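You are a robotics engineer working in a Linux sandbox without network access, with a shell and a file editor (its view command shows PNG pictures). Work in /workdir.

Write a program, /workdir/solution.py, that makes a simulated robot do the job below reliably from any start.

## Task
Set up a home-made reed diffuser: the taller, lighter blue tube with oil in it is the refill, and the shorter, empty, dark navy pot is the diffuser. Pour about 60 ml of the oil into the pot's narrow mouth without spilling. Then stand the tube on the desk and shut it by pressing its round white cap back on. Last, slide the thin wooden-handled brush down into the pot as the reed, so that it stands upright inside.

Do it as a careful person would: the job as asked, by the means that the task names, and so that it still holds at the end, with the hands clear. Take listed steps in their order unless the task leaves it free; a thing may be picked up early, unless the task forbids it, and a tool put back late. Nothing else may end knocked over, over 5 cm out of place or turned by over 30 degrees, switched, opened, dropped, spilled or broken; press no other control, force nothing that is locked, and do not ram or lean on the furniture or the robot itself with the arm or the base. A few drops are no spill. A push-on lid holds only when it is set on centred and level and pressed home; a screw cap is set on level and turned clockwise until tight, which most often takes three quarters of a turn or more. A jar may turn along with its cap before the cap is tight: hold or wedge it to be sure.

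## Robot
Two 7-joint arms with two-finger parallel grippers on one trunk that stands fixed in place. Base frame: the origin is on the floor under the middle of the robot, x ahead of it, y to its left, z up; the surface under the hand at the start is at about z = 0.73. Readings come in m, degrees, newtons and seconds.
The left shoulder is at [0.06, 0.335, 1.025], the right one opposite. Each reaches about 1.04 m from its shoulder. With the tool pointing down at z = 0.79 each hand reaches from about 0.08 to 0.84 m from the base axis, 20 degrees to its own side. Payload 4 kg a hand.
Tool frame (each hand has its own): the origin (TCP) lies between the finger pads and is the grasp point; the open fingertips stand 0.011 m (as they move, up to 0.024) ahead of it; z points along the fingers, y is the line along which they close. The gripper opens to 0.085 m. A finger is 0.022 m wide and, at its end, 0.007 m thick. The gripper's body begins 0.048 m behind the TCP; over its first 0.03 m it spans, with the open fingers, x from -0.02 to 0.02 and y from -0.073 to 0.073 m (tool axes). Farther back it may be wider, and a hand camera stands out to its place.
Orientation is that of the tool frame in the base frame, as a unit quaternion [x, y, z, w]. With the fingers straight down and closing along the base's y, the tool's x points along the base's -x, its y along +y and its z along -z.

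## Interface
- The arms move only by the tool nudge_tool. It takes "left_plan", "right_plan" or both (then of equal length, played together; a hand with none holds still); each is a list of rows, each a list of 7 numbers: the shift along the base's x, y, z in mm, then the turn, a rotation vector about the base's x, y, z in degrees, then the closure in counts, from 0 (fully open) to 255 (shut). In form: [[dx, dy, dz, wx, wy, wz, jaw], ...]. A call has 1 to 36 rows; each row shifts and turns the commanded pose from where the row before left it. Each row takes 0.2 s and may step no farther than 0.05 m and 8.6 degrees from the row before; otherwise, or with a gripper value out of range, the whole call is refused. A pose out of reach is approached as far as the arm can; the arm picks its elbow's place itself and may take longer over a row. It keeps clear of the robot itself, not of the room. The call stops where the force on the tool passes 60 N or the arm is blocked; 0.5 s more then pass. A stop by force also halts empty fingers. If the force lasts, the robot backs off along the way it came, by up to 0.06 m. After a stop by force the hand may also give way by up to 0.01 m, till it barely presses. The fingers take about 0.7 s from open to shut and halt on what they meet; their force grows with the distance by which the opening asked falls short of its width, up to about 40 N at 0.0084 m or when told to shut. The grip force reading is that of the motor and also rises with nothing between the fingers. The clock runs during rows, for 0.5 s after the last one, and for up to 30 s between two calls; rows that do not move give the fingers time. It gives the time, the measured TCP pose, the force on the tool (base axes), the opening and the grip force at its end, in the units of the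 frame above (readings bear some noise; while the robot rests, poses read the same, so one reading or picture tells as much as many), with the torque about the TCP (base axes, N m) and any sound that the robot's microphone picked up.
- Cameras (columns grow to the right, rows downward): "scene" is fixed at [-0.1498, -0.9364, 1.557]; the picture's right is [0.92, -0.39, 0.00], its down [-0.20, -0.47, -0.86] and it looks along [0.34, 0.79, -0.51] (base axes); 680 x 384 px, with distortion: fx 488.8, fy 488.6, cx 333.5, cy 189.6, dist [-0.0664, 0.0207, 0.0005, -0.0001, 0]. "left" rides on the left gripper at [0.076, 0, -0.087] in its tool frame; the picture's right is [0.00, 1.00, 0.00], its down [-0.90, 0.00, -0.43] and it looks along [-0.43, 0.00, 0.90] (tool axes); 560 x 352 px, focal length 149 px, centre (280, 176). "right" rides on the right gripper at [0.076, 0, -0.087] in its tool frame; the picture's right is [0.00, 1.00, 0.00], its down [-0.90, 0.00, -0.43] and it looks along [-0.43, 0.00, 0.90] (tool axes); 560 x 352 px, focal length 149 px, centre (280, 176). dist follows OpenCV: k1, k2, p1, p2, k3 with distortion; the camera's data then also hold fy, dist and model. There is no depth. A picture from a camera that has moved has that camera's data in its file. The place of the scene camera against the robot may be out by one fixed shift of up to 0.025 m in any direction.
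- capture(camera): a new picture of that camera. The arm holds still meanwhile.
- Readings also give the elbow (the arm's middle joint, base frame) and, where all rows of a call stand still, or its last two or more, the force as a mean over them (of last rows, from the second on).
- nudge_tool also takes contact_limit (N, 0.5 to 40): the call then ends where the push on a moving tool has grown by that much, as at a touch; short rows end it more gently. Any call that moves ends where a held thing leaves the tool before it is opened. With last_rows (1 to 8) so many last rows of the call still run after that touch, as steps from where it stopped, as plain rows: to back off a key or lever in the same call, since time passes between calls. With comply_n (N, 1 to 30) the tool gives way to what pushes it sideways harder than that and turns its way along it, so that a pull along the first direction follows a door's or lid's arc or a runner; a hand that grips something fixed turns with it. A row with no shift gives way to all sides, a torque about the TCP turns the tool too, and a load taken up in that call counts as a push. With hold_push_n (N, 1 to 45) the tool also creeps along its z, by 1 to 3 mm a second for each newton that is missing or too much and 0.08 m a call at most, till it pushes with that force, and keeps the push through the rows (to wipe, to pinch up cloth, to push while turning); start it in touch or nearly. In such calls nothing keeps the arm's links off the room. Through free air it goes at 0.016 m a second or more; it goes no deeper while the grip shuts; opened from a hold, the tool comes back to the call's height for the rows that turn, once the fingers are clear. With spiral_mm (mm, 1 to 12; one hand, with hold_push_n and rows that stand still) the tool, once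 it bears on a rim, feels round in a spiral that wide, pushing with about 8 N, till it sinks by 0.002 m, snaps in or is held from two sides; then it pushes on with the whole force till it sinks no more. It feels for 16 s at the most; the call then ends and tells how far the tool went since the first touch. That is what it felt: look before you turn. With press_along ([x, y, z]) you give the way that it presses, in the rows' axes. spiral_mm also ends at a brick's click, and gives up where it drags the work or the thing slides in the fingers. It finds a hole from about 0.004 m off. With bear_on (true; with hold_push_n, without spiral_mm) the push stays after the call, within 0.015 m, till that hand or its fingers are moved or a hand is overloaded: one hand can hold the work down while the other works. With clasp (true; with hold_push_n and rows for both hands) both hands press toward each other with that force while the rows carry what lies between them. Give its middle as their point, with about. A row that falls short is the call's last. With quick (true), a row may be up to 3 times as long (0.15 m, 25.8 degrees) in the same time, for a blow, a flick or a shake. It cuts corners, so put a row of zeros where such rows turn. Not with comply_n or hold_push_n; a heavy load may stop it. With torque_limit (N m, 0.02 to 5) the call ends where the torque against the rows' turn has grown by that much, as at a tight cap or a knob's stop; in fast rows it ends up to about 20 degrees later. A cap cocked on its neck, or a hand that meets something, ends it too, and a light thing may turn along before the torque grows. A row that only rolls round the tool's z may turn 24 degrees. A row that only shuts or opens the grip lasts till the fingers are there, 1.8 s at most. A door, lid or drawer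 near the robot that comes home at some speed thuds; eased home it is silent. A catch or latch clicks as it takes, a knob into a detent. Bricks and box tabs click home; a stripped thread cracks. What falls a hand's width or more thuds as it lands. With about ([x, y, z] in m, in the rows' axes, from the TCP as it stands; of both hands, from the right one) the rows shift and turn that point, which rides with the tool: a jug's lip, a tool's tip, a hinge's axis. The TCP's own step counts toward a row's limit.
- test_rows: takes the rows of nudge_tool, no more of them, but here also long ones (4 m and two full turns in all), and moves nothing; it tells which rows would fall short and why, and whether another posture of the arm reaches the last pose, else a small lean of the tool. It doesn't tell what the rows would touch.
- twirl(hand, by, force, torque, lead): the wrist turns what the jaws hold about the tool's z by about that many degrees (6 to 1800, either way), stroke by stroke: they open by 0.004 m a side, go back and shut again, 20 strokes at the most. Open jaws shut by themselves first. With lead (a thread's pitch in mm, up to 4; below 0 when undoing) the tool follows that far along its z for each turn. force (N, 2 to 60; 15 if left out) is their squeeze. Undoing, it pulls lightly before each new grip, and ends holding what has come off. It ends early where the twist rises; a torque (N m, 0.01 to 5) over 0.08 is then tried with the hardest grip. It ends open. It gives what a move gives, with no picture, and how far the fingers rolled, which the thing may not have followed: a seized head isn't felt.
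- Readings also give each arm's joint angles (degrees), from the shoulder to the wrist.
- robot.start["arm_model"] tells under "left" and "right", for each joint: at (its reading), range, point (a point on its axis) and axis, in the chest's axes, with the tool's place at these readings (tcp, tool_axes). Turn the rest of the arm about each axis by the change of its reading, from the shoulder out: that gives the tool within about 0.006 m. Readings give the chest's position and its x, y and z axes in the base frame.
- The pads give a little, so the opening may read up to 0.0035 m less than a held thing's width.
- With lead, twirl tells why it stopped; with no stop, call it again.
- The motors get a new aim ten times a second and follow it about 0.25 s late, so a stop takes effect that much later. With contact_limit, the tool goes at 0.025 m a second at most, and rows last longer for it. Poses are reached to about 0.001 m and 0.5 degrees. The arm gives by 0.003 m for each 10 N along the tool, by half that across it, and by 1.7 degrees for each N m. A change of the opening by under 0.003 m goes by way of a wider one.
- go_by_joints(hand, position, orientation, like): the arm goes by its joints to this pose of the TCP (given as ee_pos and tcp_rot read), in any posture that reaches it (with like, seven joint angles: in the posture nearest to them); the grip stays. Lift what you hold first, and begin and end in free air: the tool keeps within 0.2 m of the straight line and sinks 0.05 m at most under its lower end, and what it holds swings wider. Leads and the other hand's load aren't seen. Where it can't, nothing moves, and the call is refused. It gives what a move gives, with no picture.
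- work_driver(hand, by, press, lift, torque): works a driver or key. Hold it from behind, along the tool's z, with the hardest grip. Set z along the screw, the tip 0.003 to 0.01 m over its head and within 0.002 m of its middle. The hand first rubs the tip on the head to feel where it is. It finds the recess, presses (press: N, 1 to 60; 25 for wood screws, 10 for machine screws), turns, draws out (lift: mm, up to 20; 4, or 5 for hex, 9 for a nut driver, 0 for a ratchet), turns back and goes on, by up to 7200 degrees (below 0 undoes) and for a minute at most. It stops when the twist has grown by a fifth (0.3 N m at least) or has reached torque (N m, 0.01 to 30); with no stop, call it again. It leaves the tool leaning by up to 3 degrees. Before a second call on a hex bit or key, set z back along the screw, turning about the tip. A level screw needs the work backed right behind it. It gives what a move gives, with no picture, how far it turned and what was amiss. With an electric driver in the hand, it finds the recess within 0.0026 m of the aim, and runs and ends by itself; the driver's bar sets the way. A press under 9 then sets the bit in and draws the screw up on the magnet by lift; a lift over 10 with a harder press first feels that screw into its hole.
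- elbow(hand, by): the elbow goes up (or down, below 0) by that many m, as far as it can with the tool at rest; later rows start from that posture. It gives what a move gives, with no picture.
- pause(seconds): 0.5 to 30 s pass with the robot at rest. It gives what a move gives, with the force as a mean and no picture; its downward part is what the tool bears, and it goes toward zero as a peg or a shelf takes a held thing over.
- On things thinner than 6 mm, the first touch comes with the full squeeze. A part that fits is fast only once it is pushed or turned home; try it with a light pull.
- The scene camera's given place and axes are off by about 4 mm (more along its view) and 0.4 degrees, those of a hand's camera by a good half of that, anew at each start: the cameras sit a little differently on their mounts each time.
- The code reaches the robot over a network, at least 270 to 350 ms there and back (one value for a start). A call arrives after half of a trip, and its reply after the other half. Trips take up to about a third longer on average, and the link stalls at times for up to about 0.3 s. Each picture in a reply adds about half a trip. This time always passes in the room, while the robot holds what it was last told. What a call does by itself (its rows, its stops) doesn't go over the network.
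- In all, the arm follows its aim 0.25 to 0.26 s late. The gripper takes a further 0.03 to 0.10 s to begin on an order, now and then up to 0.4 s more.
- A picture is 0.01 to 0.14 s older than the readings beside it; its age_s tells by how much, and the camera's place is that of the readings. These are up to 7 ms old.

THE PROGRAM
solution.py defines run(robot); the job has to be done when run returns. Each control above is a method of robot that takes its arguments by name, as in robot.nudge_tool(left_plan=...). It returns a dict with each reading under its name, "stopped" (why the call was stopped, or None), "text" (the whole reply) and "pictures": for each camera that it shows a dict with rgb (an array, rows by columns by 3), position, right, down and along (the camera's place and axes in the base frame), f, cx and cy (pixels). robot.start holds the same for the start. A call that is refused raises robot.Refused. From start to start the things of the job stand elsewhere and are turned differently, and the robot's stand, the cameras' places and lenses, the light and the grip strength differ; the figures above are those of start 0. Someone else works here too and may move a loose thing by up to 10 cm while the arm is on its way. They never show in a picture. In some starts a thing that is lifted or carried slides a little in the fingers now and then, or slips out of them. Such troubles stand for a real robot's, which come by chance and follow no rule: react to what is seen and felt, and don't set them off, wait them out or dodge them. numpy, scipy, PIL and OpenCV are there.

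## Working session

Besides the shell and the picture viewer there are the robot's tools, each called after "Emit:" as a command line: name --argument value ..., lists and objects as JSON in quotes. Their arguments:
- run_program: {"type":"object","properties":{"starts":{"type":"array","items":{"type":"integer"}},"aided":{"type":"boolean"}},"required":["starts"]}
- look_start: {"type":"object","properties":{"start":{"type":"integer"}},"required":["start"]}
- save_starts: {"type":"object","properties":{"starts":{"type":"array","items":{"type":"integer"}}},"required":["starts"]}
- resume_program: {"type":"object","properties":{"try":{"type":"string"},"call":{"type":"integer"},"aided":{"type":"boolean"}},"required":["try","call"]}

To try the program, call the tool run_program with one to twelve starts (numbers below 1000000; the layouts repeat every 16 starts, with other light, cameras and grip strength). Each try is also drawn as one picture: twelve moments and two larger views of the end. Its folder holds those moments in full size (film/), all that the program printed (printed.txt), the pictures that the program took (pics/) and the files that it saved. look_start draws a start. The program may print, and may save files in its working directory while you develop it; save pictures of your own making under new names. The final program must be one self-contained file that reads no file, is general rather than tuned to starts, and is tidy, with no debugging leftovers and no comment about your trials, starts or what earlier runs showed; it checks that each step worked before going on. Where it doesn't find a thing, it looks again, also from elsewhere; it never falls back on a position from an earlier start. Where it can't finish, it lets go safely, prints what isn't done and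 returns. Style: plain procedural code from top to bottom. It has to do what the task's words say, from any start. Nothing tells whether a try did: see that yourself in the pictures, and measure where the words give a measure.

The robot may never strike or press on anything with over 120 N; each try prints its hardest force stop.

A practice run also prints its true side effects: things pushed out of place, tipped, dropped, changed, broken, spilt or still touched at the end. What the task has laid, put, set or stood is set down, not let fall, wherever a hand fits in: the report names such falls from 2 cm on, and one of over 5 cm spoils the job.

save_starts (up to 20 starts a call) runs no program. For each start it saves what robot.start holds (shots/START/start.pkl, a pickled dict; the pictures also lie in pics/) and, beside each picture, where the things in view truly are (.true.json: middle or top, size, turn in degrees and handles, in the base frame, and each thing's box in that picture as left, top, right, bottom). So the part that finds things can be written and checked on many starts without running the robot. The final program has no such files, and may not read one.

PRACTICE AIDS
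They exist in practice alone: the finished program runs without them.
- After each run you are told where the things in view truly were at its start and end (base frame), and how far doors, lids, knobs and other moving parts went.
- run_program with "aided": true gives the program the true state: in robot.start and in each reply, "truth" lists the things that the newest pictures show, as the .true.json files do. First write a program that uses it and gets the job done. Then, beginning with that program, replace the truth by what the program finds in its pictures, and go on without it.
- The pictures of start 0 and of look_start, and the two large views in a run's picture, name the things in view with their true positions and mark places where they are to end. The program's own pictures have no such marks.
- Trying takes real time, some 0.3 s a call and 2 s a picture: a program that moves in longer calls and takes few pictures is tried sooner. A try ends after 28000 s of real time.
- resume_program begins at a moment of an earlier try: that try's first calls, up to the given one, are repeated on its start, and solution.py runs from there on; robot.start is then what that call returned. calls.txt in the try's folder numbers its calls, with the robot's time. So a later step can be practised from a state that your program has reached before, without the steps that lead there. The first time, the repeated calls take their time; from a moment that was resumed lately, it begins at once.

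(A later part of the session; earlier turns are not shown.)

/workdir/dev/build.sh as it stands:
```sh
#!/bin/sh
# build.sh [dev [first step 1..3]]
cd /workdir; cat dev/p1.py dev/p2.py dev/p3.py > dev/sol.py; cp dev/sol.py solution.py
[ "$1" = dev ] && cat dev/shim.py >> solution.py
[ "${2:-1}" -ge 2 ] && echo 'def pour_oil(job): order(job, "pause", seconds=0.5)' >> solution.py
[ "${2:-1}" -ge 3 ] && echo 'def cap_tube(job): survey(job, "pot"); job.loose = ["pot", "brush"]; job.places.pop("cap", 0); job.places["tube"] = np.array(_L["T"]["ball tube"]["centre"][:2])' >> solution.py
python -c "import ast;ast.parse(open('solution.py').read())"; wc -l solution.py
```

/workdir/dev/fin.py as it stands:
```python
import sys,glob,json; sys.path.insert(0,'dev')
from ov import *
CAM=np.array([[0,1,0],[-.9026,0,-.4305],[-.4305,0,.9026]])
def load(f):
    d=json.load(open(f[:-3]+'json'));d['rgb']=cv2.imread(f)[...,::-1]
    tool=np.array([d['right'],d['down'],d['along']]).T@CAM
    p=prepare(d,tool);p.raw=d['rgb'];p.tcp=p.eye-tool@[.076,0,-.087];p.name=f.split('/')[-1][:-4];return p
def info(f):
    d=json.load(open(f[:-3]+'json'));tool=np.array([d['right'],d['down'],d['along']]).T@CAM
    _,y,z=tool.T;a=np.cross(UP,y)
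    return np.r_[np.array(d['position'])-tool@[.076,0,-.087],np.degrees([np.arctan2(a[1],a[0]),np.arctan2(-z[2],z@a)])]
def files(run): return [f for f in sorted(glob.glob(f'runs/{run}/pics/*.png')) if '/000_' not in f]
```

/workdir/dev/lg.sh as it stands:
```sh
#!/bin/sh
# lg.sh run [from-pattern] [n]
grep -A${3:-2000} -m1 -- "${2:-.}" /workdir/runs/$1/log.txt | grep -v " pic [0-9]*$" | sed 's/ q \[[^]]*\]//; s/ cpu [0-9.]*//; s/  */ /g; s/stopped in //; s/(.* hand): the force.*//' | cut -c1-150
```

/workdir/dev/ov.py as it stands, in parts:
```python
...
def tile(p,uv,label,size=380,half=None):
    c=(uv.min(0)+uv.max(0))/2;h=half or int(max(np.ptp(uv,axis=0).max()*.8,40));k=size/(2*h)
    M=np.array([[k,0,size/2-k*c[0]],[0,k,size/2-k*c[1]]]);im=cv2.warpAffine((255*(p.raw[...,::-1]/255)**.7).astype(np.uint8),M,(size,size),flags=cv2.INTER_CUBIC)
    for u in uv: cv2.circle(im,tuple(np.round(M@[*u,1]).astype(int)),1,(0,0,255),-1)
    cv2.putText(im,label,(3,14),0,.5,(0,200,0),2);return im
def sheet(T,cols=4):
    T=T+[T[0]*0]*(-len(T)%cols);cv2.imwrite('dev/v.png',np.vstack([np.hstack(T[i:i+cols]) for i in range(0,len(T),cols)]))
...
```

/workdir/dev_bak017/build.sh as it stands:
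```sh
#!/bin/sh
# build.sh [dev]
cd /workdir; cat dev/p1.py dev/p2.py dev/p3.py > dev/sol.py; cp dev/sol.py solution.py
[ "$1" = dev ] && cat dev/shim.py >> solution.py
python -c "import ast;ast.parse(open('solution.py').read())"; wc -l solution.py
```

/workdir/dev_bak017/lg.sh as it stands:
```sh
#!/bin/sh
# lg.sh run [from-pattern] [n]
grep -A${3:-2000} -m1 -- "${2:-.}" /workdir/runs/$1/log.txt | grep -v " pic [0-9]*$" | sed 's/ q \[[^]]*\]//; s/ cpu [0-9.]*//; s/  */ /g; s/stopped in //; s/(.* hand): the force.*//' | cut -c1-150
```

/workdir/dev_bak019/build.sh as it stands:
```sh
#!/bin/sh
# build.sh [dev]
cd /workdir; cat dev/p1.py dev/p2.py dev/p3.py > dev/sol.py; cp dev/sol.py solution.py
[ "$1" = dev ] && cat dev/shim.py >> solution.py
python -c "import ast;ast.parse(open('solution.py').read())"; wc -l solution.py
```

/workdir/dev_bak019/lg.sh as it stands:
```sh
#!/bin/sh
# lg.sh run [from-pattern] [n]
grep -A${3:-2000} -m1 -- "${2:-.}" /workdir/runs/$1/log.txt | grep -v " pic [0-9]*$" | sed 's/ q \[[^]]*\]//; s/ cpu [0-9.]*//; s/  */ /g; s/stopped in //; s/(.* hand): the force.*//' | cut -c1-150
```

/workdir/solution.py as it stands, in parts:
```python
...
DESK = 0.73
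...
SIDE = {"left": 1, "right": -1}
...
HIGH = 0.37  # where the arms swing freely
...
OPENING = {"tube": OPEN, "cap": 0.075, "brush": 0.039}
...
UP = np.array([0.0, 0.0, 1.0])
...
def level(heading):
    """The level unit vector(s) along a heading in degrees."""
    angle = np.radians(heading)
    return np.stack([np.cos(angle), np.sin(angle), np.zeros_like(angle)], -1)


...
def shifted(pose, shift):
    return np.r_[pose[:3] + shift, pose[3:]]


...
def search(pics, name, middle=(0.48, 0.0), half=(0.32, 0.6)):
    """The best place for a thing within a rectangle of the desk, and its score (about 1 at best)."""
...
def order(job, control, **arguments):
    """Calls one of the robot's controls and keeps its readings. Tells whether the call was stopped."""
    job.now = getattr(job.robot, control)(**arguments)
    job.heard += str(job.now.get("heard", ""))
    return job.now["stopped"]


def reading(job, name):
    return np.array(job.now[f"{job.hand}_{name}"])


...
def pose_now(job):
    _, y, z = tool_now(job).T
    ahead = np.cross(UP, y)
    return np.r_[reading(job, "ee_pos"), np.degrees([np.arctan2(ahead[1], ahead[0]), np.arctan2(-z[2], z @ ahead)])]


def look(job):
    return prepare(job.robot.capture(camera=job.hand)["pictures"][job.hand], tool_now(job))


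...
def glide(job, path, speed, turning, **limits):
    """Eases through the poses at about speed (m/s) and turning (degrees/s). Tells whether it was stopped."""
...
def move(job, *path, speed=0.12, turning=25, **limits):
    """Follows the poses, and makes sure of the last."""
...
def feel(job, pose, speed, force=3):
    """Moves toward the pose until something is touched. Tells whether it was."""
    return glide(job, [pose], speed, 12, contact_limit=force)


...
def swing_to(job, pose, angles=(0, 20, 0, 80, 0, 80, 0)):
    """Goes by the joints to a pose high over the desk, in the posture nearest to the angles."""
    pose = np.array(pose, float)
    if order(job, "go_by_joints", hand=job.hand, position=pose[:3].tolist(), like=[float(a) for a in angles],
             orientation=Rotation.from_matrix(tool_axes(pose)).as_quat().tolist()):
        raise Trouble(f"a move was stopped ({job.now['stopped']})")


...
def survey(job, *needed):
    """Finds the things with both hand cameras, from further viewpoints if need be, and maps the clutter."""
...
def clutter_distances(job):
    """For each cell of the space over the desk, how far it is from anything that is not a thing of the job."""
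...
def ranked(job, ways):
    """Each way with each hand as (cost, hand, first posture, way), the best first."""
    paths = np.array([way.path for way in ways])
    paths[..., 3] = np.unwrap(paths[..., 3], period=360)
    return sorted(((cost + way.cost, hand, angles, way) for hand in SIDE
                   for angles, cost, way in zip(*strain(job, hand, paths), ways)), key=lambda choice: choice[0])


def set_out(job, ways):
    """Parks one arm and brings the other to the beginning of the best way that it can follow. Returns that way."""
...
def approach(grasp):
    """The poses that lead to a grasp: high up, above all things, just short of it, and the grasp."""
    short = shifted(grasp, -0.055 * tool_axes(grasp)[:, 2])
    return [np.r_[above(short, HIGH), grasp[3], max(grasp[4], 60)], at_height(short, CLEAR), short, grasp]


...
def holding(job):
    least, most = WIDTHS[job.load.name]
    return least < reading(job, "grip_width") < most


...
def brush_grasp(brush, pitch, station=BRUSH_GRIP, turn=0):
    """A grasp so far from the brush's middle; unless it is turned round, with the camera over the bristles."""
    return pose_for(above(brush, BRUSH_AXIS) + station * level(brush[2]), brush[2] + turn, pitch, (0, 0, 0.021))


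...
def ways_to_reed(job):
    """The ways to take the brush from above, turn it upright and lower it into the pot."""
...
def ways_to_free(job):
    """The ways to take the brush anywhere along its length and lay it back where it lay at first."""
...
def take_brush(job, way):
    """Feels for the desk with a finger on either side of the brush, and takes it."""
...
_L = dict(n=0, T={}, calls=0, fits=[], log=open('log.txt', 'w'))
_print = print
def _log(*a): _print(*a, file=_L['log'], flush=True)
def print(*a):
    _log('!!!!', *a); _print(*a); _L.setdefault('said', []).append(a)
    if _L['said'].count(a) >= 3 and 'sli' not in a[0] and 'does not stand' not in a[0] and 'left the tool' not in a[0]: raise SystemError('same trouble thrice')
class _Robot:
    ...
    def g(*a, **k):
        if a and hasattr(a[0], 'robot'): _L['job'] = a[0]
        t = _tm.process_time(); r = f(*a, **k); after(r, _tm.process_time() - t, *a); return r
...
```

Emit:
run_program --starts '[2,3,8,10]' --aided true

```text
start 2: the program ran to its end; ended at 167 s after 84 calls; force stops 0; side effects: none; picture: runs/033_start2/film.png
truly, at the start (base frame, m): ball tube middle [0.437, -0.057, 0.797], turned -86.0 degrees; brush pot middle [0.485, 0.196, 0.785], turned -75.0 degrees; dusting brush middle [0.45, -0.222, 0.734], turned -180.0 degrees; brush pot top [0.485, 0.196, 0.736], turned -75.0 degrees; ball tube cap middle [0.4, -0.15, 0.741], turned 180.0 degrees; table tennis ball middle [0.62, -0.115, 0.754], turned -15.0 degrees; table tennis ball middle [0.635, -0.18, 0.754], turned 179.0 degrees; sponge middle [0.595, 0.13, 0.746]
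truly, at the end (base frame, m): ball tube middle [0.437, -0.057, 0.797], turned -86.0 degrees; brush pot middle [0.485, 0.196, 0.785], turned -75.0 degrees; dusting brush middle [0.451, -0.221, 0.738], turned 88.0 degrees; brush pot top [0.485, 0.196, 0.736], turned -75.0 degrees; ball tube cap middle [0.4, -0.15, 0.741], turned 180.0 degrees; usb stick middle [0.636, -0.325, 0.734], turned -110.0 degrees; table tennis ball middle [0.635, -0.18, 0.754], turned 179.0 degrees; table tennis ball middle [0.62, -0.115, 0.754], turned -15.0 degrees; cracked ball middle [0.696, -0.197, 0.751], turned -83.0 degrees; ball tray middle [0.66, -0.13, 0.746], turned 180.0 degrees; table tennis ball middle [0.69, -0.125, 0.754], turned 82.0 degrees; table tennis ball middle [0.648, -0.07, 0.754], turned -112.0 degrees; table tennis ball middle [0.7, -0.065, 0.754], turned 151.0 degrees
(90, 0, 0) z 755.3 w 11.0 | drag w 11.0 tilt 90 | back w 11.0 tilt 89 | up10 w 11.0 tilt 97 | up30 w 11.0 tilt 97
(90, -0.025, 0) z 754.7 w 10.7 | drag w 10.7 tilt 89 | back w 10.7 tilt 90 | up10 w 10.7 tilt 90 | up30 w 10.7 tilt 90
(90, -0.05, 0) z 755.0 w 6.1 | drag w 6.1 tilt 89 | back w 6.1 tilt 89 | up10 w 6.1 tilt 89 | up30 w 6.1 tilt 88
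(90, -0.075, 0) the brush is not where it was

start 3: the program ran to its end; ended at 181 s after 82 calls; force stops 0; side effects: none; picture: runs/033_start3/film.png
truly, at the start (base frame, m): ball tube middle [0.485, -0.064, 0.797], turned -47.0 degrees; brush pot middle [0.393, 0.196, 0.785], turned 116.0 degrees; dusting brush middle [0.4, -0.222, 0.734], turned -180.0 degrees; brush pot top [0.393, 0.196, 0.736], turned 116.0 degrees; sponge middle [0.545, 0.13, 0.746]; ball tube cap middle [0.35, -0.15, 0.741], turned 180.0 degrees; mug middle [0.57, 0.3, 0.777], turned -140.0 degrees
truly, at the end (base frame, m): ball tube middle [0.485, -0.064, 0.797], turned -47.0 degrees; brush pot middle [0.393, 0.196, 0.785], turned 116.0 degrees; dusting brush middle [0.413, -0.24, 0.734], turned -2.0 degrees; usb stick middle [0.586, -0.325, 0.734], turned -110.0 degrees; ball tube cap middle [0.35, -0.15, 0.741], turned 180.0 degrees; table tennis ball middle [0.585, -0.18, 0.754], turned 179.0 degrees; table tennis ball middle [0.57, -0.115, 0.754], turned -15.0 degrees; cracked ball middle [0.646, -0.197, 0.751], turned -83.0 degrees; ball tray middle [0.61, -0.13, 0.746], turned 180.0 degrees; table tennis ball middle [0.64, -0.125, 0.754], turned 82.0 degrees; table tennis ball middle [0.598, -0.07, 0.754], turned -112.0 degrees; gamepad plug middle [0.673, -0.561, 0.742], turned 13.0 degrees; table tennis ball middle [0.65, -0.065, 0.754], turned 151.0 degrees; round laptop jack middle [0.792, -0.536, 0.742], turned 13.0 degrees
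(75, 0, 0) z 756.8 w 9.9 | drag w 9.9 tilt 90 | back w 9.9 tilt 89 | up10 w 9.9 tilt 89 | up30 w 9.9 tilt 89
(75, -0.025, 0) z 756.6 w 11.3 | drag w 11.3 tilt 90 | back w 11.3 tilt 89 | up10 w 11.3 tilt 89 | up30 w 11.3 tilt 89
(75, -0.05, 0) z 757.3 w 12.2 | drag w 4.8 tilt 88
(75, -0.075, 0) the fingers missed the brush

start 8: the program ran to its end; ended at 159 s after 77 calls; force stops 0; side effects: none; picture: runs/033_start8/film.png
truly, at the start (base frame, m): ball tube middle [0.457, -0.074, 0.797], turned 124.0 degrees; brush pot middle [0.409, 0.01, 0.785], turned 139.0 degrees; dusting brush middle [0.4, -0.222, 0.734], turned -180.0 degrees; ball tube cap middle [0.35, -0.15, 0.741], turned 180.0 degrees; table tennis ball middle [0.585, -0.18, 0.754], turned 179.0 degrees; table tennis ball middle [0.57, -0.115, 0.754], turned -15.0 degrees
truly, at the end (base frame, m): ball tube middle [0.457, -0.074, 0.797], turned 124.0 degrees; brush pot middle [0.409, 0.01, 0.785], turned 139.0 degrees; dusting brush middle [0.4, -0.276, 0.734], turned 176.0 degrees; brush pot top [0.409, 0.01, 0.736], turned 139.0 degrees; usb stick middle [0.586, -0.325, 0.734], turned -110.0 degrees; ball tube cap middle [0.35, -0.15, 0.741], turned 180.0 degrees; table tennis ball middle [0.585, -0.18, 0.754], turned 179.0 degrees; cracked ball middle [0.646, -0.197, 0.751], turned -83.0 degrees; gamepad plug middle [0.673, -0.561, 0.742], turned 13.0 degrees; table tennis ball middle [0.57, -0.115, 0.754], turned -15.0 degrees; ball tray middle [0.61, -0.13, 0.746], turned 180.0 degrees; table tennis ball middle [0.64, -0.125, 0.754], turned 82.0 degrees; table tennis ball middle [0.598, -0.07, 0.754], turned -112.0 degrees; table tennis ball middle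 [0.65, -0.065, 0.754], turned 151.0 degrees
(60, 0, 0) z 757.1 w 9.5 | drag w 9.5 tilt 90 | back w 9.5 tilt 89 | up10 w 9.5 tilt 89 | up30 w 9.5 tilt 103
(60, -0.025, 0) the brush is not where it was
(60, -0.05, 0) z 756.6 w 12.4 | drag w 12.4 tilt 90 | back w 12.4 tilt 89 | up10 w 12.4 tilt 89 | up30 w 12.4 tilt 99
(60, -0.075, 0) z 757.5 w 10.3 | drag w 0.0 tilt 89

start 10: the program ran to its end; ended at 137 s after 68 calls; force stops 0; side effects: none; picture: runs/033_start10/film.png
truly, at the start (base frame, m): ball tube middle [0.398, -0.071, 0.797], turned 34.0 degrees; brush pot middle [0.34, 0.163, 0.785], turned 102.0 degrees; dusting brush middle [0.4, -0.222, 0.734], turned -180.0 degrees; brush pot top [0.34, 0.163, 0.736], turned 102.0 degrees; ball tube cap middle [0.35, -0.15, 0.741], turned 180.0 degrees; table tennis ball middle [0.585, -0.18, 0.754], turned 179.0 degrees; table tennis ball middle [0.57, -0.115, 0.754], turned -15.0 degrees; table tennis ball middle [0.598, -0.07, 0.754], turned -112.0 degrees; sponge middle [0.545, 0.13, 0.746]; table tennis ball middle [0.64, -0.125, 0.754], turned 82.0 degrees; ball tray middle [0.61, -0.13, 0.746], turned 180.0 degrees; cracked ball middle [0.646, -0.197, 0.751], turned -83.0 degrees
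truly, at the end (base frame, m): ball tube middle [0.398, -0.071, 0.797], turned 34.0 degrees; brush pot middle [0.34, 0.163, 0.785], turned 102.0 degrees; dusting brush middle [0.417, -0.295, 0.734], turned -180.0 degrees; brush pot top [0.34, 0.163, 0.736], turned 102.0 degrees; usb stick middle [0.586, -0.325, 0.734], turned -110.0 degrees; ball tube cap middle [0.35, -0.15, 0.741], turned 180.0 degrees; table tennis ball middle [0.585, -0.18, 0.754], turned 179.0 degrees; cracked ball middle [0.646, -0.197, 0.751], turned -83.0 degrees; table tennis ball middle [0.57, -0.115, 0.754], turned -15.0 degrees; ball tray middle [0.61, -0.13, 0.746], turned 180.0 degrees; table tennis ball middle [0.64, -0.125, 0.754], turned 82.0 degrees; table tennis ball middle [0.598, -0.07, 0.754], turned -112.0 degrees; table tennis ball middle [0.65, -0.065, 0.754], turned 151.0 degrees
(45, 0, 0) z 755.2 w 9.6 | drag w 9.6 tilt 89 | back w 9.6 tilt 89 | up10 w 9.6 tilt 89 | up30 w 0.1 tilt 89
(45, -0.025, 0) the brush is not where it was
(45, -0.05, 0) the brush is not where it was
(45, -0.075, 0) z 755.2 w 11.2 | drag w 11.2 tilt 89 | back w 11.2 tilt 89 | up10 w 11.2 tilt 89 | up30 w 11.2 tilt 89
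```

```bash
cd /workdir && cat > dev/t34.py <<'E'
import sys; sys.path.insert(0,'dev')
from fin import *
F={int(f.split('/')[-1][:3]):f for f in files('031_start71')}
V=[load(F[n]) for n in (236,238,240,242)]
S=pickle.load(open('shots/7/start.pkl','rb'))
job=SimpleNamespace(views=V,places={n:search(V,n)[0] for n in ('pot','brush')},now=S,arms=S['arm_model'],brush_home=np.array([.45,-.222,90]),spoilt=[])
job.places['tube']=np.array([.449,-.03]); job.clutter=clutter_distances(job)
print(job.places, 'reed', min(w.cost for w in ways_to_reed(job)))
for c,h,q,w in ranked(job,list(ways_to_free(job)))[:16]: print('%.1f %.1f'%(c,w.cost),h,w.grip*[1,1000,1])
E
python dev/t34.py
dev/build.sh dev && cat >> solution.py <<'E'
_sj = set_jaw
def run(robot):
    global set_jaw
    robot = _Robot(robot)
    job = SimpleNamespace(robot=robot, now=robot.start, arms=robot.start["arm_model"], hand="right", heard="", jaw={"left": 0, "right": 0}, places={}, load=None, loose=["tube", "pot", "cap", "brush"])
    order(job, "pause", seconds=0.5)
    survey(job, "brush", "tube")
    key = int(round(job.places["tube"][0] * 1000))
    pitch = min({437: 90, 485: 75, 457: 60, 398: 45}.items(), key=lambda kv: abs(kv[0] - key))[1]
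    job.hand = "left"; swing_to(job, (0.4, 0.58, DESK + HIGH, 0, 90)); job.hand = "right"
    first = True
    for station, op in ((-0.075, .009), (-0.05, .009), (-0.075, .009), (-0.05, .009), (-0.075, .007), (-0.05, .007), (0, .007), (0.075, .007)):
        set_jaw = lambda j, o: _sj(j, o or op)
        grip = (pitch, station, 0)
        way = SimpleNamespace(path=approach(brush_grasp(job.places["brush"], *grip)), grip=grip, cost=0)
        if first: set_out(job, [way]); first = False
        try:
            take_brush(job, way); g = pose_now(job); out = ['w %.1f F %.0f' % (reading(job, "grip_width")*1000, reading(job, "grip_force"))]
            for name, d in (('drag', -0.02 * level(g[3])), ('back', 0 * UP), ('up10', 0.01 * UP), ('up30', 0.03 * UP)):
                glide(job, [shifted(g, d)], 0.03, 12); look(job)
                out.append('%s %.1f/%s' % (name, reading(job, "grip_width")*1000, _L['T'].get('dusting brush', {}).get('tilt')))
                if not holding(job): break
            if holding(job): feel(job, g, 0.015, 5)
            _print(grip[:2], op, ' '.join(out))
        except Trouble as t: _print(grip, t)
        job.load = None; set_jaw(job, OPENING["brush"]); move(job, *approach(pose_now(job))[2:0:-1])
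        job.places["brush"] = search([look(job)], "brush", job.places["brush"], (0.12, 0.12))[0]
E
```

```text
{'pot': array([0.5, 0.1]), 'brush': array([ 0.4, -0.1,  4.1]), 'tube': array([ 0.4, -0. ])} reed 375.4985944447808
8.0 6.1 right [ 75. -75.   0.]
9.4 5.1 right [ 60. -25.   0.]
9.4 4.8 right [105. -25. 180.]
11.5 5.2 right [ 60. -50.   0.]
12.1 10.7 right [ 75. -50.   0.]
12.8 4.4 right [105. -50. 180.]
17.3 5.9 right [45.  0.  0.]
21.2 5.3 right [ 45. -25.   0.]
21.9 21.0 right [ 90. -75.   0.]
24.8 6.6 right [ 60. -75.   0.]
26.8 5.9 right [105. -75. 180.]
27.9 6.8 right [ 45. -50.   0.]
31.5 28.6 right [60.  0.  0.]
32.4 30.2 right [105.   0. 180.]
38.2 8.3 right [ 45. -75.   0.]
43.5 8.5 right [ 90. -50. 180.]
1284 solution.py
```

Emit:
run_program --starts '[66,67,72,74]' --aided true

```text
start 66: the program ran to its end; ended at 274 s after 143 calls; force stops 0; side effects: none; picture: runs/034_start66/film.png
truly, at the start (base frame, m): ball tube middle [0.437, -0.057, 0.797], turned -85.0 degrees; brush pot middle [0.485, 0.196, 0.785], turned -75.0 degrees; dusting brush middle [0.45, -0.222, 0.734], turned -180.0 degrees; brush pot top [0.485, 0.196, 0.736], turned -75.0 degrees; ball tube cap middle [0.4, -0.15, 0.741], turned 180.0 degrees; table tennis ball middle [0.635, -0.18, 0.754], turned 179.0 degrees; table tennis ball middle [0.62, -0.115, 0.754], turned -15.0 degrees
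truly, at the end (base frame, m): ball tube middle [0.437, -0.057, 0.797], turned -86.0 degrees; brush pot middle [0.485, 0.196, 0.785], turned -75.0 degrees; dusting brush middle [0.445, -0.227, 0.734], turned -174.0 degrees; brush pot top [0.485, 0.196, 0.736], turned -75.0 degrees; ball tube cap middle [0.4, -0.15, 0.741], turned -180.0 degrees; table tennis ball middle [0.62, -0.115, 0.754], turned -15.0 degrees; table tennis ball middle [0.635, -0.18, 0.754], turned 179.0 degrees; table tennis ball middle [0.648, -0.07, 0.754], turned -112.0 degrees; ball tray middle [0.66, -0.13, 0.746], turned -180.0 degrees; table tennis ball middle [0.69, -0.125, 0.754], turned 82.0 degrees; cracked ball middle [0.696, -0.197, 0.751], turned -83.0 degrees; usb stick middle [0.636, -0.325, 0.734], turned -110.0 degrees; table tennis ball middle [0.7, -0.065, 0.754], turned 151.0 degrees; sponge middle [0.595, 0.13, 0.746]
(90, -0.075) 0.009 w 13.0 F 9 drag 13.0/90 back 13.0/89 up10 13.0/89 up30 13.0/90
(90, -0.05) 0.009 w 12.2 F 7 drag 12.2/90 back 12.2/89 up10 12.2/89 up30 12.2/90
(90, -0.075, 0) the brush is not where it was
(90, -0.05) 0.009 w 12.3 F 9 drag 12.3/90 back 12.3/89 up10 12.3/89 up30 12.3/90
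(90, -0.075, 0) the brush is not where it was
(90, -0.05) 0.007 w 12.4 F 14 drag 12.4/89 back 12.4/89 up10 12.4/89 up30 8.1/89
(90, 0) 0.007 w 10.8 F 13 drag 10.8/90 back 10.8/89 up10 10.8/89 up30 10.8/89
(90, 0.075, 0) a move was stopped in row 7 (right hand): the force on the tool changed by as much as was asked; the commanded pose now lies on the row's line, as far along as the tool got

start 67: the program ran to its end; ended at 346 s after 178 calls; force stops 0; side effects: none; picture: runs/034_start67/film.png
truly, at the start (base frame, m): ball tube middle [0.485, -0.064, 0.797], turned -47.0 degrees; brush pot middle [0.393, 0.196, 0.785], turned 116.0 degrees; dusting brush middle [0.4, -0.222, 0.734], turned -180.0 degrees; brush pot top [0.393, 0.196, 0.736], turned 116.0 degrees; ball tube cap middle [0.35, -0.15, 0.741], turned 180.0 degrees; table tennis ball middle [0.585, -0.18, 0.754], turned 179.0 degrees; table tennis ball middle [0.57, -0.115, 0.754], turned -15.0 degrees; table tennis ball middle [0.598, -0.07, 0.754], turned -112.0 degrees; cracked ball middle [0.646, -0.197, 0.751], turned -83.0 degrees; ball tray middle [0.61, -0.13, 0.746], turned 180.0 degrees; table tennis ball middle [0.64, -0.125, 0.754], turned 82.0 degrees; usb stick middle [0.586, -0.325, 0.734], turned -110.0 degrees; sponge middle [0.545, 0.13, 0.746]
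truly, at the end (base frame, m): ball tube middle [0.485, -0.064, 0.797], turned -47.0 degrees; brush pot middle [0.393, 0.196, 0.785], turned 116.0 degrees; dusting brush middle [0.404, -0.209, 0.734], turned 174.0 degrees; brush pot top [0.393, 0.196, 0.736], turned 116.0 degrees; ball tube cap middle [0.35, -0.15, 0.741], turned 180.0 degrees; table tennis ball middle [0.57, -0.115, 0.754], turned -15.0 degrees; table tennis ball middle [0.585, -0.18, 0.754], turned 179.0 degrees; table tennis ball middle [0.598, -0.07, 0.754], turned -112.0 degrees; ball tray middle [0.61, -0.13, 0.746], turned 180.0 degrees; table tennis ball middle [0.64, -0.125, 0.754], turned 82.0 degrees; cracked ball middle [0.646, -0.197, 0.751], turned -83.0 degrees; table tennis ball middle [0.65, -0.065, 0.754], turned 151.0 degrees; usb stick middle [0.586, -0.325, 0.734], turned -110.0 degrees; sponge middle [0.545, 0.13, 0.746]; plastic tub middle [0.817, 0.012, 0.956], turned 180.0 degrees; wooden riser middle [0.817, 0.012, 0.809], turned 180.0 degrees
(75, -0.075) 0.009 w 12.3 F 10 drag 9.5/88 back 9.0/88 up10 9.0/89 up30 9.0/89
(75, -0.05) 0.009 w 12.0 F 7 drag 12.0/90 back 12.0/89 up10 12.0/93 up30 11.8/101
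(75, -0.075) 0.009 w 11.6 F 10 drag 9.9/89 back 9.9/88 up10 9.4/89 up30 9.4/89
(75, -0.05) 0.009 w 11.8 F 6 drag 11.8/90 back 11.8/90 up10 11.8/90 up30 11.8/90
(75, -0.075) 0.007 w 12.6 F 12 drag 6.3/88 back 7.2/88 up10 5.9/89
(75, -0.05) 0.007 w 11.9 F 12 drag 11.9/90 back 11.9/89 up10 11.9/89 up30 11.9/89
(75, 0) 0.007 w 9.5 F 7 drag 9.5/89 back 9.5/89 up10 9.5/89 up30 9.5/89
(75, 0.075) 0.007 w 18.0 F 27 drag 18.0/90 back 18.0/90 up10 18.0/90 up30 18.0/90

start 72: the program ran to its end; ended at 350 s after 170 calls; force stops 0; side effects: none; picture: runs/034_start72/film.png
truly, at the start (base frame, m): ball tube middle [0.457, -0.074, 0.797], turned 124.0 degrees; brush pot middle [0.409, 0.01, 0.785], turned 139.0 degrees; dusting brush middle [0.4, -0.222, 0.734], turned -180.0 degrees; brush pot top [0.409, 0.01, 0.736], turned 139.0 degrees; usb stick middle [0.586, -0.325, 0.734], turned -110.0 degrees; table tennis ball middle [0.585, -0.18, 0.754], turned 179.0 degrees; ball tube cap middle [0.35, -0.15, 0.741], turned 180.0 degrees; table tennis ball middle [0.57, -0.115, 0.754], turned -15.0 degrees; cracked ball middle [0.646, -0.197, 0.751], turned -83.0 degrees; ball tray middle [0.61, -0.13, 0.746], turned 180.0 degrees; table tennis ball middle [0.64, -0.125, 0.754], turned 82.0 degrees; table tennis ball middle [0.598, -0.07, 0.754], turned -112.0 degrees; sponge middle [0.545, 0.13, 0.746]
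truly, at the end (base frame, m): ball tube middle [0.457, -0.074, 0.797], turned 124.0 degrees; brush pot middle [0.409, 0.01, 0.785], turned 139.0 degrees; dusting brush middle [0.39, -0.315, 0.738], turned -99.0 degrees; brush pot top [0.409, 0.01, 0.736], turned 139.0 degrees; ball tube cap middle [0.35, -0.15, 0.741], turned 180.0 degrees; usb stick middle [0.586, -0.325, 0.734], turned -110.0 degrees; table tennis ball middle [0.585, -0.18, 0.754], turned 179.0 degrees; table tennis ball middle [0.57, -0.115, 0.754], turned -15.0 degrees; cracked ball middle [0.646, -0.197, 0.751], turned -83.0 degrees; ball tray middle [0.61, -0.13, 0.746], turned 180.0 degrees; table tennis ball middle [0.64, -0.125, 0.754], turned 82.0 degrees; table tennis ball middle [0.598, -0.07, 0.754], turned -112.0 degrees; gamepad plug middle [0.673, -0.561, 0.742], turned 13.0 degrees; table tennis ball middle [0.65, -0.065, 0.754], turned 151.0 degrees
(60, -0.075, 0) the brush is not where it was
(60, -0.05) 0.009 w 12.0 F 10 drag 12.0/90 back 12.0/89 up10 12.0/90 up30 12.0/90
(60, -0.075) 0.009 w 11.6 F 10 drag 11.6/90 back 11.4/90 up10 11.4/93 up30 11.4/99
(60, -0.05) 0.009 w 12.1 F 11 drag 12.1/89 back 12.1/89 up10 12.1/89 up30 12.1/90
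(60, -0.075) 0.007 w 11.3 F 14 drag 11.3/88 back 6.9/89 up10 6.4/89 up30 6.4/89
(60, -0.05) 0.007 w 7.2 F 0 drag 7.2/89 back 7.2/89 up10 7.2/89 up30 7.2/89
(60, 0) 0.007 w 6.3 F 0 drag 6.3/89 back 6.3/89 up10 6.3/89 up30 6.3/89
(60, 0.075) 0.007 w 7.3 F 0 drag 7.3/89 back 7.3/89 up10 7.3/89 up30 7.3/89

start 74: the program crashed; ended at 346 s after 170 calls; force stops 0; side effects: none; picture: runs/034_start74/film.png
truly, at the start (base frame, m): ball tube middle [0.398, -0.071, 0.797], turned 34.0 degrees; brush pot middle [0.34, 0.163, 0.785], turned 102.0 degrees; dusting brush middle [0.4, -0.222, 0.734], turned -180.0 degrees; brush pot top [0.34, 0.163, 0.736], turned 102.0 degrees; ball tube cap middle [0.35, -0.15, 0.741], turned 180.0 degrees; table tennis ball middle [0.585, -0.18, 0.754], turned 179.0 degrees; table tennis ball middle [0.57, -0.115, 0.754], turned -15.0 degrees; table tennis ball middle [0.598, -0.07, 0.754], turned -112.0 degrees; ball tray middle [0.61, -0.13, 0.746], turned 180.0 degrees; cracked ball middle [0.646, -0.197, 0.751], turned -83.0 degrees; table tennis ball middle [0.64, -0.125, 0.754], turned 82.0 degrees; usb stick middle [0.586, -0.325, 0.734], turned -110.0 degrees; table tennis ball middle [0.65, -0.065, 0.754], turned 151.0 degrees
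truly, at the end (base frame, m): ball tube middle [0.398, -0.071, 0.797], turned 34.0 degrees; brush pot middle [0.34, 0.163, 0.785], turned 102.0 degrees; dusting brush middle [0.465, -0.186, 0.734], turned 178.0 degrees; brush pot top [0.34, 0.163, 0.736], turned 102.0 degrees; usb stick middle [0.586, -0.325, 0.734], turned -110.0 degrees; table tennis ball middle [0.585, -0.18, 0.754], turned 179.0 degrees; ball tube cap middle [0.35, -0.15, 0.741], turned 180.0 degrees; table tennis ball middle [0.57, -0.115, 0.754], turned -15.0 degrees; cracked ball middle [0.646, -0.197, 0.751], turned -83.0 degrees; ball tray middle [0.61, -0.13, 0.746], turned 180.0 degrees; table tennis ball middle [0.64, -0.125, 0.754], turned 82.0 degrees; table tennis ball middle [0.598, -0.07, 0.754], turned -112.0 degrees; table tennis ball middle [0.65, -0.065, 0.754], turned 151.0 degrees; gamepad plug middle [0.673, -0.561, 0.742], turned 13.0 degrees; top pedestal drawer middle [0.493, 0.03, 0.503], slid to 0.0 (shut 0.0, open 0.455); sponge middle [0.545, 0.13, 0.746]
truly, parts that move: top pedestal drawer slides from 0 (shut) to 455 (open) mm: 0 at the start, 0 to 0 on the way, 0 at the end
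(45, -0.075) 0.009 w 11.5 F 10 drag 11.5/90 back 11.5/90 up10 11.5/93 up30 11.5/99
(45, -0.05) 0.009 w 12.0 F 18 drag 12.0/90 back 12.0/89 up10 12.0/90 up30 12.0/90
(45, -0.075, 0) the brush is not where it was
(45, -0.05) 0.009 w 12.0 F 16 drag 12.0/89 back 12.0/89 up10 12.0/90 up30 12.0/90
(45, -0.075) 0.007 w 11.5 F 22 drag 11.5/89 back 11.5/89 up10 11.5/89 up30 11.5/90
(45, -0.05) 0.007 w 12.0 F 21 drag 12.0/90 back 12.0/89 up10 12.0/90 up30 12.0/89
(45, 0) 0.007 w 9.7 F 24 drag 9.7/90 back 9.7/89 up10 9.7/90 up30 9.7/90
(45, 0.075) 0.007 w 8.6 F 5 drag 7.9/88 back 6.6/89 up10 6.6/89 up30 6.6/89
Traceback (most recent call last):
  File "solution.py", line 1310, in run
    job.load = None; set_jaw(job, OPENING["brush"]); move(job, *approach(pose_now(job))[2:0:-1])
                                                     ~~~~^^^^^^^^^^^^^^^^^^^^^^^^^^^^^^^^^^^^^^^
  File "solution.py", line 469, in move
    raise Trouble("the arm fell short of its aim")
<run_path>.Trouble: the arm fell short of its aim
```

```bash
cd /workdir && python - <<'E'
import sys; sys.path.insert(0,'dev')
from fin import *
F={int(f.split('/')[-1][:3]):f for f in files('031_start73')}
T=[tile(load(F[n]),np.array([[280.,215]]),f'73 {n}',half=70,size=330) for n in (139,145,147,151)]
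F={int(f.split('/')[-1][:3]):f for f in files('027_start51')}
K=[n for n in F if info(F[n])[4]<25]
print([(n,info(F[n])*[1000,1000,1000,1,1]) for n in K])
T+=[tile(load(F[n]),np.array([[280.,215]]),f'51 {n}',half=70,size=330) for n in K[-3:]]
F={int(f.split('/')[-1][:3]):f for f in files('031_start72')}
K=[n for n in F if info(F[n])[4]<25]
print([(n,info(F[n])*[1000,1000,1000,1,1]) for n in K])
T+=[tile(load(F[n]),np.array([[280.,215]]),f'72 {n}',half=70,size=330) for n in K[-1:]]
sheet(T)
E
tail -22 runs/031_start73/calls.txt | tr '\n' ';'; echo; tail -22 runs/031_start72/calls.txt | tr '\n' ';'
```

```text
[(155, array([ 376.9,  172.6, 1049. ,   59.6,   10.1])), (157, array([376.7, 173. , 999.6,  60.1,   9.7])), (162, array([369.8, 161.9, 880.4,  60. ,   5.7]))]
[(146, array([ 385.6,   -3.1, 1049.5,   29.7,    9.9])), (148, array([ 386.2,   -2.6, 1003.5,   29.8,    9.9])), (153, array([372.9,  -8.3, 873.7,  29.8,   5.5]))]
115 302.8 s nudge_tool;116 303.1 s capture;117 306.2 s nudge_tool;118 306.5 s capture;119 310.3 s nudge_tool;120 314.6 s nudge_tool;121 317.9 s nudge_tool;122 318.3 s capture;123 320.3 s nudge_tool;124 322.6 s nudge_tool;125 326.0 s nudge_tool;126 327.9 s nudge_tool;127 334.6 s go_by_joints;128 334.9 s capture;129 339.3 s go_by_joints;130 339.6 s capture;131 342.3 s go_by_joints;132 342.6 s capture;133 345.3 s go_by_joints;134 345.6 s capture;135 349.0 s nudge_tool;136 350.4 s nudge_tool;
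115 303.3 s nudge_tool;116 303.8 s capture;117 307.0 s nudge_tool;118 307.4 s capture;119 311.3 s nudge_tool;120 315.4 s nudge_tool;121 319.5 s nudge_tool;122 319.9 s capture;123 321.9 s nudge_tool;124 324.2 s nudge_tool;125 327.9 s nudge_tool;126 329.8 s nudge_tool;127 334.9 s go_by_joints;128 335.3 s capture;129 339.9 s go_by_joints;130 340.2 s capture;131 342.9 s go_by_joints;132 343.3 s capture;133 346.0 s go_by_joints;134 346.3 s capture;135 350.1 s nudge_tool;136 351.6 s nudge_tool;
```

View /workdir/dev/v.png

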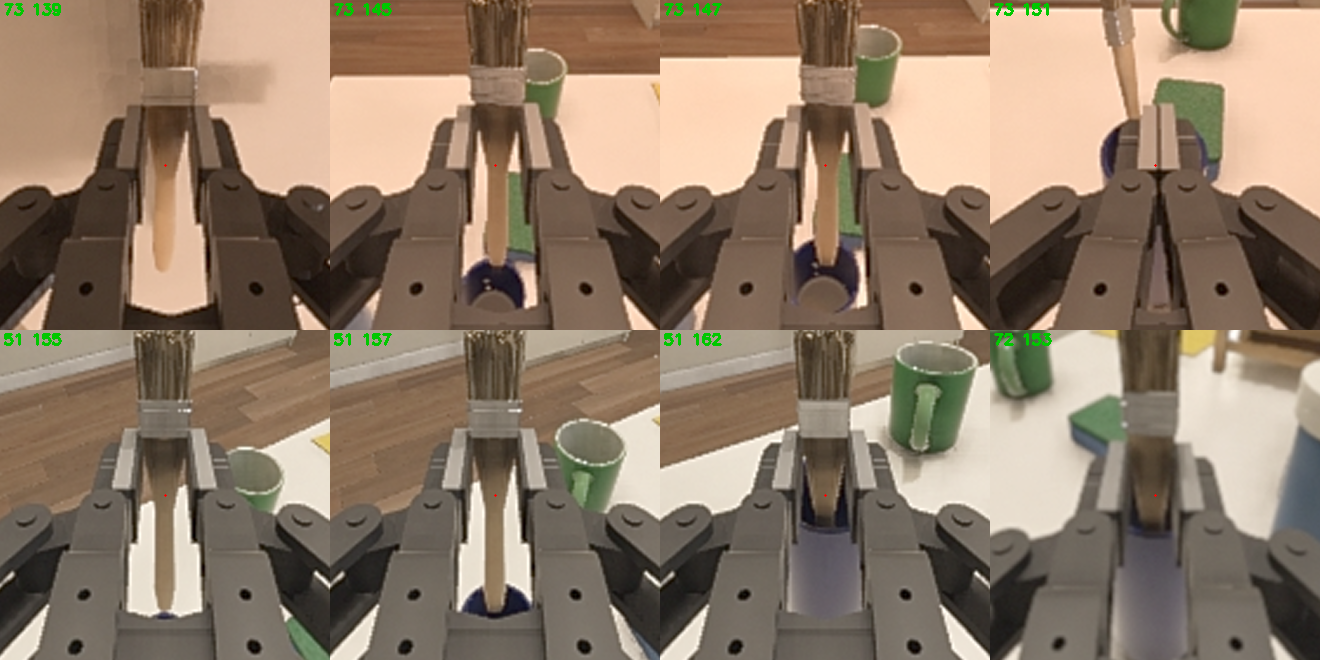

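```bash
cd /workdir && tail -19 runs/027_start51/calls.txt | head -8 | tr '\n' ';'; dev/build.sh dev && cat >> solution.py <<'E'
def run(robot):
    robot = _Robot(robot)
    hand = min(SIDE, key=lambda h: robot.start[h + "_grip_width"])
    job = SimpleNamespace(robot=robot, now=robot.start, hand=hand, heard="", jaw={"left": 255, "right": 255}, places={}, load=None)
    order(job, "pause", seconds=0.5)
    def tell(): look(job); _log('      ', [{k: v for k, v in _L['T'].get(n, {}).items() if k in ('centre', 'tilt')} for n in ('dusting brush', 'brush pot')])
    tell()
    here = pose_now(job)
    if here[3] > 80:
        for _ in range(6):
            t = feel(job, shifted(pose_now(job), -0.003 * UP), 0.006, 1); tell()
            if t: break
    set_jaw(job, OPENING["brush"]); tell()
    order(job, "pause", seconds=2); tell()
    glide(job, [approach(pose_now(job))[2]], 0.05, 25); tell()
E
```

```text
126 320.4 s capture;127 324.3 s nudge_tool;128 328.3 s nudge_tool;129 331.5 s nudge_tool;130 331.9 s capture;131 333.9 s nudge_tool;132 336.2 s nudge_tool;133 339.9 s nudge_tool;1284 solution.py
```

Emit:
resume_program --try "031_start73" --call 120 --aided true

```text
start 73: the program ran to its end; ended at 334 s after 16 calls; force stops 0; side effects: none; picture: runs/035_start73/film.png
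truly, at the start (base frame, m): ball tube middle [0.456, -0.059, 0.797], turned -24.0 degrees; brush pot middle [0.567, -0.033, 0.785], turned -17.0 degrees; dusting brush middle [0.45, -0.272, 0.734], turned -180.0 degrees; brush pot top [0.567, -0.033, 0.736], turned -17.0 degrees; sponge middle [0.595, 0.08, 0.746]; plastic tub middle [0.867, -0.038, 0.956], turned 180.0 degrees; mug middle [0.62, 0.25, 0.777], turned -140.0 degrees; table tennis ball middle [0.648, -0.12, 0.754], turned -112.0 degrees; table tennis ball middle [0.7, -0.115, 0.754], turned 151.0 degrees; table tennis ball middle [0.62, -0.165, 0.754], turned -15.0 degrees; wooden riser middle [0.867, -0.038, 0.809], turned 180.0 degrees; table tennis ball middle [0.69, -0.175, 0.754], turned 82.0 degrees; ball tray middle [0.66, -0.18, 0.746], turned 180.0 degrees; ball tube cap middle [0.4, -0.2, 0.741], turned 180.0 degrees; table tennis ball middle [0.635, -0.23, 0.754], turned 179.0 degrees
truly, at the end (base frame, m): ball tube middle [0.43, -0.034, 0.797], turned -24.0 degrees; brush pot middle [0.567, -0.033, 0.785], turned -17.0 degrees; dusting brush middle [0.566, -0.048, 0.828], turned -174.0 degrees; brush pot top [0.567, -0.033, 0.736], turned -17.0 degrees; table tennis ball middle [0.62, -0.165, 0.754], turned -15.0 degrees; table tennis ball middle [0.648, -0.12, 0.754], turned -112.0 degrees; ball tube cap middle [0.43, -0.034, 0.868], turned 180.0 degrees; table tennis ball middle [0.635, -0.23, 0.754], turned 179.0 degrees; ball tray middle [0.66, -0.18, 0.746], turned 180.0 degrees; table tennis ball middle [0.69, -0.175, 0.754], turned 82.0 degrees; table tennis ball middle [0.7, -0.115, 0.754], turned 151.0 degrees; cracked ball middle [0.696, -0.247, 0.751], turned -83.0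 degrees; sponge middle [0.595, 0.08, 0.746]; usb stick middle [0.636, -0.375, 0.734], turned -110.0 degrees; wooden riser middle [0.867, -0.038, 0.809], turned 180.0 degrees; plastic tub middle [0.867, -0.038, 0.956], turned 180.0 degrees
```

```bash
cd /workdir && dev/lg.sh 035_start73
```

```text
 c1 t316 pause r [569.7 -75. 890.7 90.1 10.4] w16.4 F [0.19, 0.05, -0.05] 
 [{'centre': [0.569, -0.046, 0.845], 'tilt': 6}, {'centre': [0.567, -0.033, 0.785], 'tilt': 0}]
 c3 t318 nudge r [569.6 -75. 887.2 90.2 10.4] w16.4 F [-0.9, 0.4, 0.7] 
 [{'centre': [0.569, -0.046, 0.841], 'tilt': 6}, {'centre': [0.567, -0.033, 0.785], 'tilt': 0}]
 c5 t321 nudge r [569.1 -74.5 884.9 90.2 10.5] w16.4 F [-0.6, -0.8, 0.3] 
 [{'centre': [0.568, -0.045, 0.839], 'tilt': 6}, {'centre': [0.567, -0.033, 0.785], 'tilt': 0}]
 c7 t323 nudge r [569. -74.3 881.6 90.1 10.4] w16.1 F [0.4, -0.1, 0.0] 
 [{'centre': [0.568, -0.045, 0.836], 'tilt': 6}, {'centre': [0.567, -0.033, 0.785], 'tilt': 0}]
 c9 t325 nudge r [569.1 -74.4 879.3 90.1 10.4] w16.1 F [0.9, -0.1, 1.1] STOP row 4 
 [{'centre': [0.568, -0.045, 0.834], 'tilt': 6}, {'centre': [0.567, -0.033, 0.785], 'tilt': 0}]
 c11 t327 nudge r [569.1 -74.4 879.3 90.1 10.4] w38.7 F [0.15, 0.03, 0.09] 
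 [{'centre': [0.566, -0.048, 0.828], 'tilt': 21}, {'centre': [0.567, -0.033, 0.785], 'tilt': 0}]
 c13 t331 pause r [569.1 -74.4 879.3 90.1 10.4] w38.7 F [0.11, -0.09, -0.06] 
 [{'centre': [0.566, -0.048, 0.828], 'tilt': 21}, {'centre': [0.567, -0.033, 0.785], 'tilt': 0}]
 c15 t334 nudge r [ 568.7 -129.3 890. 90.1 10.4] w38.7 F [0.5, -0.5, 0.6] 
 [{'centre': [0.566, -0.048, 0.828], 'tilt': 21}, {'centre': [0.567, -0.033, 0.785], 'tilt': 0}]
```

```bash
cd /workdir && cat > dev/t35.py <<'E'
import sys,glob,pickle; sys.path.insert(0,'dev')
from ov import *
for d in sorted(sum((glob.glob(f'runs/{r}_start*') for r in sys.argv[1:]),[])):
    S=sorted(glob.glob(d+'/s*.pkl'),key=lambda f:int(f.split('/s')[-1][:-4]))
    last=None;fin=None
    for f in S[-10:]:
        r=pickle.load(open(f,'rb'));T={t['name']:t for t in r['truth']};h=r['hand'];n=r['now']
        p=pose_now(SimpleNamespace(now=n,hand=h))
        if 'dusting brush' not in T: continue
        if 'brush pot' in T: pot=np.array(T['brush pot']['centre'])
        if p[4]<25 and p[2]<.9: last=(p,T['dusting brush'],n[h+'_grip_width'])
        fin=T['dusting brush']
    if last is None: continue
    p,b,w=last;a=level(p[3]);c=(np.array(b['centre'])-pot)*1000;t=np.radians(b['tilt'])
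    print(d[5:],'pitch %.0f w %.1f z %.0f tilt %s along %.1f side %.1f foot %.1f rim %.1f -> %s'%(p[4]+94.5,w*1000,b['centre'][2]*1000,b['tilt'],c@a,c@np.cross(UP,a),c@a+98*np.sin(t),c@a-6*np.sin(t),fin['tilt']))
E
python dev/t35.py 019 021 022 025
```

```text
019_start1 pitch 105 w 85.3 z 833 tilt 9 along -18.4 side 4.2 foot -3.1 rim -19.3 -> 9
019_start12 pitch 85 w 85.3 z 832 tilt 14 along -13.7 side -8.7 foot 10.0 rim -15.2 -> 14
019_start14 pitch 110 w 84.6 z 833 tilt 9 along -19.4 side -1.5 foot -4.0 rim -20.3 -> 9
019_start4 pitch 85 w 85.1 z 834 tilt 6 along -20.1 side -2.4 foot -9.8 rim -20.7 -> 6
019_start7 pitch 90 w 85.1 z 832 tilt 12 along -18.9 side 1.1 foot 1.4 rim -20.2 -> 12
019_start9 pitch 100 w 85.3 z 833 tilt 10 along -19.0 side 1.9 foot -2.0 rim -20.0 -> 10
021_start10 pitch 90 w 16.9 z 834 tilt 5 along -13.9 side 0.1 foot -5.4 rim -14.4 -> 9
021_start16 pitch 100 w 17.1 z 834 tilt 5 along -12.8 side -2.4 foot -4.3 rim -13.3 -> 10
021_start17 pitch 100 w 16.7 z 834 tilt 5 along -14.1 side -1.4 foot -5.6 rim -14.7 -> 9
021_start18 pitch 95 w 16.8 z 834 tilt 5 along -13.3 side 3.0 foot -4.7 rim -13.8 -> 9
021_start20 pitch 100 w 16.8 z 834 tilt 5 along -19.0 side -1.0 foot -10.5 rim -19.5 -> 6
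021_start21 pitch 100 w 16.9 z 834 tilt 5 along -12.9 side -1.8 foot -4.3 rim -13.4 -> 10
021_start23 pitch 90 w 17.0 z 834 tilt 5 along -15.3 side -1.0 foot -6.7 rim -15.8 -> 8
022_start22 pitch 100 w 16.9 z 834 tilt 4 along -17.0 side 0.6 foot -10.2 rim -17.4 -> 6
022_start24 pitch 95 w 16.8 z 834 tilt 5 along -13.1 side -1.4 foot -4.5 rim -13.6 -> 10
022_start25 pitch 100 w 16.9 z 834 tilt 4 along -15.0 side 1.0 foot -8.2 rim -15.4 -> 7
022_start26 pitch 90 w 16.3 z 834 tilt 6 along -17.1 side 1.6 foot -6.9 rim -17.8 -> 8
022_start27 pitch 100 w 16.7 z 834 tilt 6 along -16.2 side 1.2 foot -6.0 rim -16.9 -> 10
022_start28 pitch 85 w 0.1 z 828 tilt 21 along 15.3 side -1.0 foot 50.4 rim 13.1 -> 21
022_start29 pitch 100 w 16.7 z 834 tilt 5 along -18.2 side -2.5 foot -9.7 rim -18.7 -> 5
022_start31 pitch 105 w 16.9 z 834 tilt 4 along -15.3 side -1.0 foot -8.4 rim -15.7 -> 7
025_start19 pitch 100 w 16.9 z 834 tilt 5 along -17.7 side -3.3 foot -9.2 rim -18.3 -> 6
025_start30 pitch 95 w 16.7 z 834 tilt 5 along -16.9 side 2.8 foot -8.3 rim -17.4 -> 6
025_start32 pitch 100 w 16.7 z 834 tilt 5 along -15.3 side -0.9 foot -6.7 rim -15.8 -> 8
025_start33 pitch 100 w 16.9 z 834 tilt 5 along -15.6 side -0.0 foot -7.0 rim -16.1 -> 8
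025_start34 pitch 95 w 16.7 z 834 tilt 5 along -17.0 side 0.0 foot -8.5 rim -17.5 -> 7
025_start35 pitch 100 w 16.9 z 834 tilt 3 along -15.3 side 0.4 foot -10.1 rim -15.6 -> 6
025_start36 pitch 100 w 15.9 z 834 tilt 5 along -20.0 side 0.0 foot -11.5 rim -20.5 -> 5
025_start37 pitch 95 w 16.9 z 834 tilt 5 along -13.4 side 0.9 foot -4.8 rim -13.9 -> 9
025_start38 pitch 100 w 16.3 z 834 tilt 6 along -16.1 side -0.1 foot -5.9 rim -16.8 -> 9
025_start39 pitch 90 w 16.7 z 834 tilt 5 along -12.9 side 1.7 foot -4.3 rim -13.4 -> 10
025_start40 pitch 100 w 16.8 z 834 tilt 6 along -13.4 side 0.8 foot -3.1 rim -14.0 -> 10
025_start41 pitch 100 w 8.5 z 834 tilt 7 along -17.0 side -2.0 foot -5.1 rim -17.7 -> 7
```

Emit:
resume_program --try "027_start51" --call 129 --aided true

```text
start 51: the program ran to its end; ended at 342 s after 8 calls; force stops 0; side effects: none; picture: runs/036_start51/film.png
truly, at the start (base frame, m): ball tube middle [0.485, -0.064, 0.797], turned -47.0 degrees; brush pot middle [0.393, 0.196, 0.785], turned 116.0 degrees; dusting brush middle [0.4, -0.222, 0.734], turned -180.0 degrees; brush pot top [0.393, 0.196, 0.736], turned 116.0 degrees; ball tube cap middle [0.35, -0.15, 0.741], turned 180.0 degrees
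truly, at the end (base frame, m): ball tube middle [0.496, -0.027, 0.797], turned -52.0 degrees; brush pot middle [0.393, 0.196, 0.785], turned 116.0 degrees; dusting brush middle [0.383, 0.181, 0.832], turned 148.0 degrees; brush pot top [0.393, 0.196, 0.736], turned 116.0 degrees; ball tube cap middle [0.496, -0.027, 0.868], turned 180.0 degrees; sponge middle [0.545, 0.13, 0.746]; mug middle [0.57, 0.3, 0.777], turned -140.0 degrees; table tennis ball middle [0.598, -0.07, 0.754], turned -112.0 degrees; table tennis ball middle [0.57, -0.115, 0.754], turned -15.0 degrees; table tennis ball middle [0.65, -0.065, 0.754], turned 151.0 degrees; ball tray middle [0.61, -0.13, 0.746], turned 180.0 degrees; table tennis ball middle [0.585, -0.18, 0.754], turned 179.0 degrees; table tennis ball middle [0.64, -0.125, 0.754], turned 82.0 degrees
```

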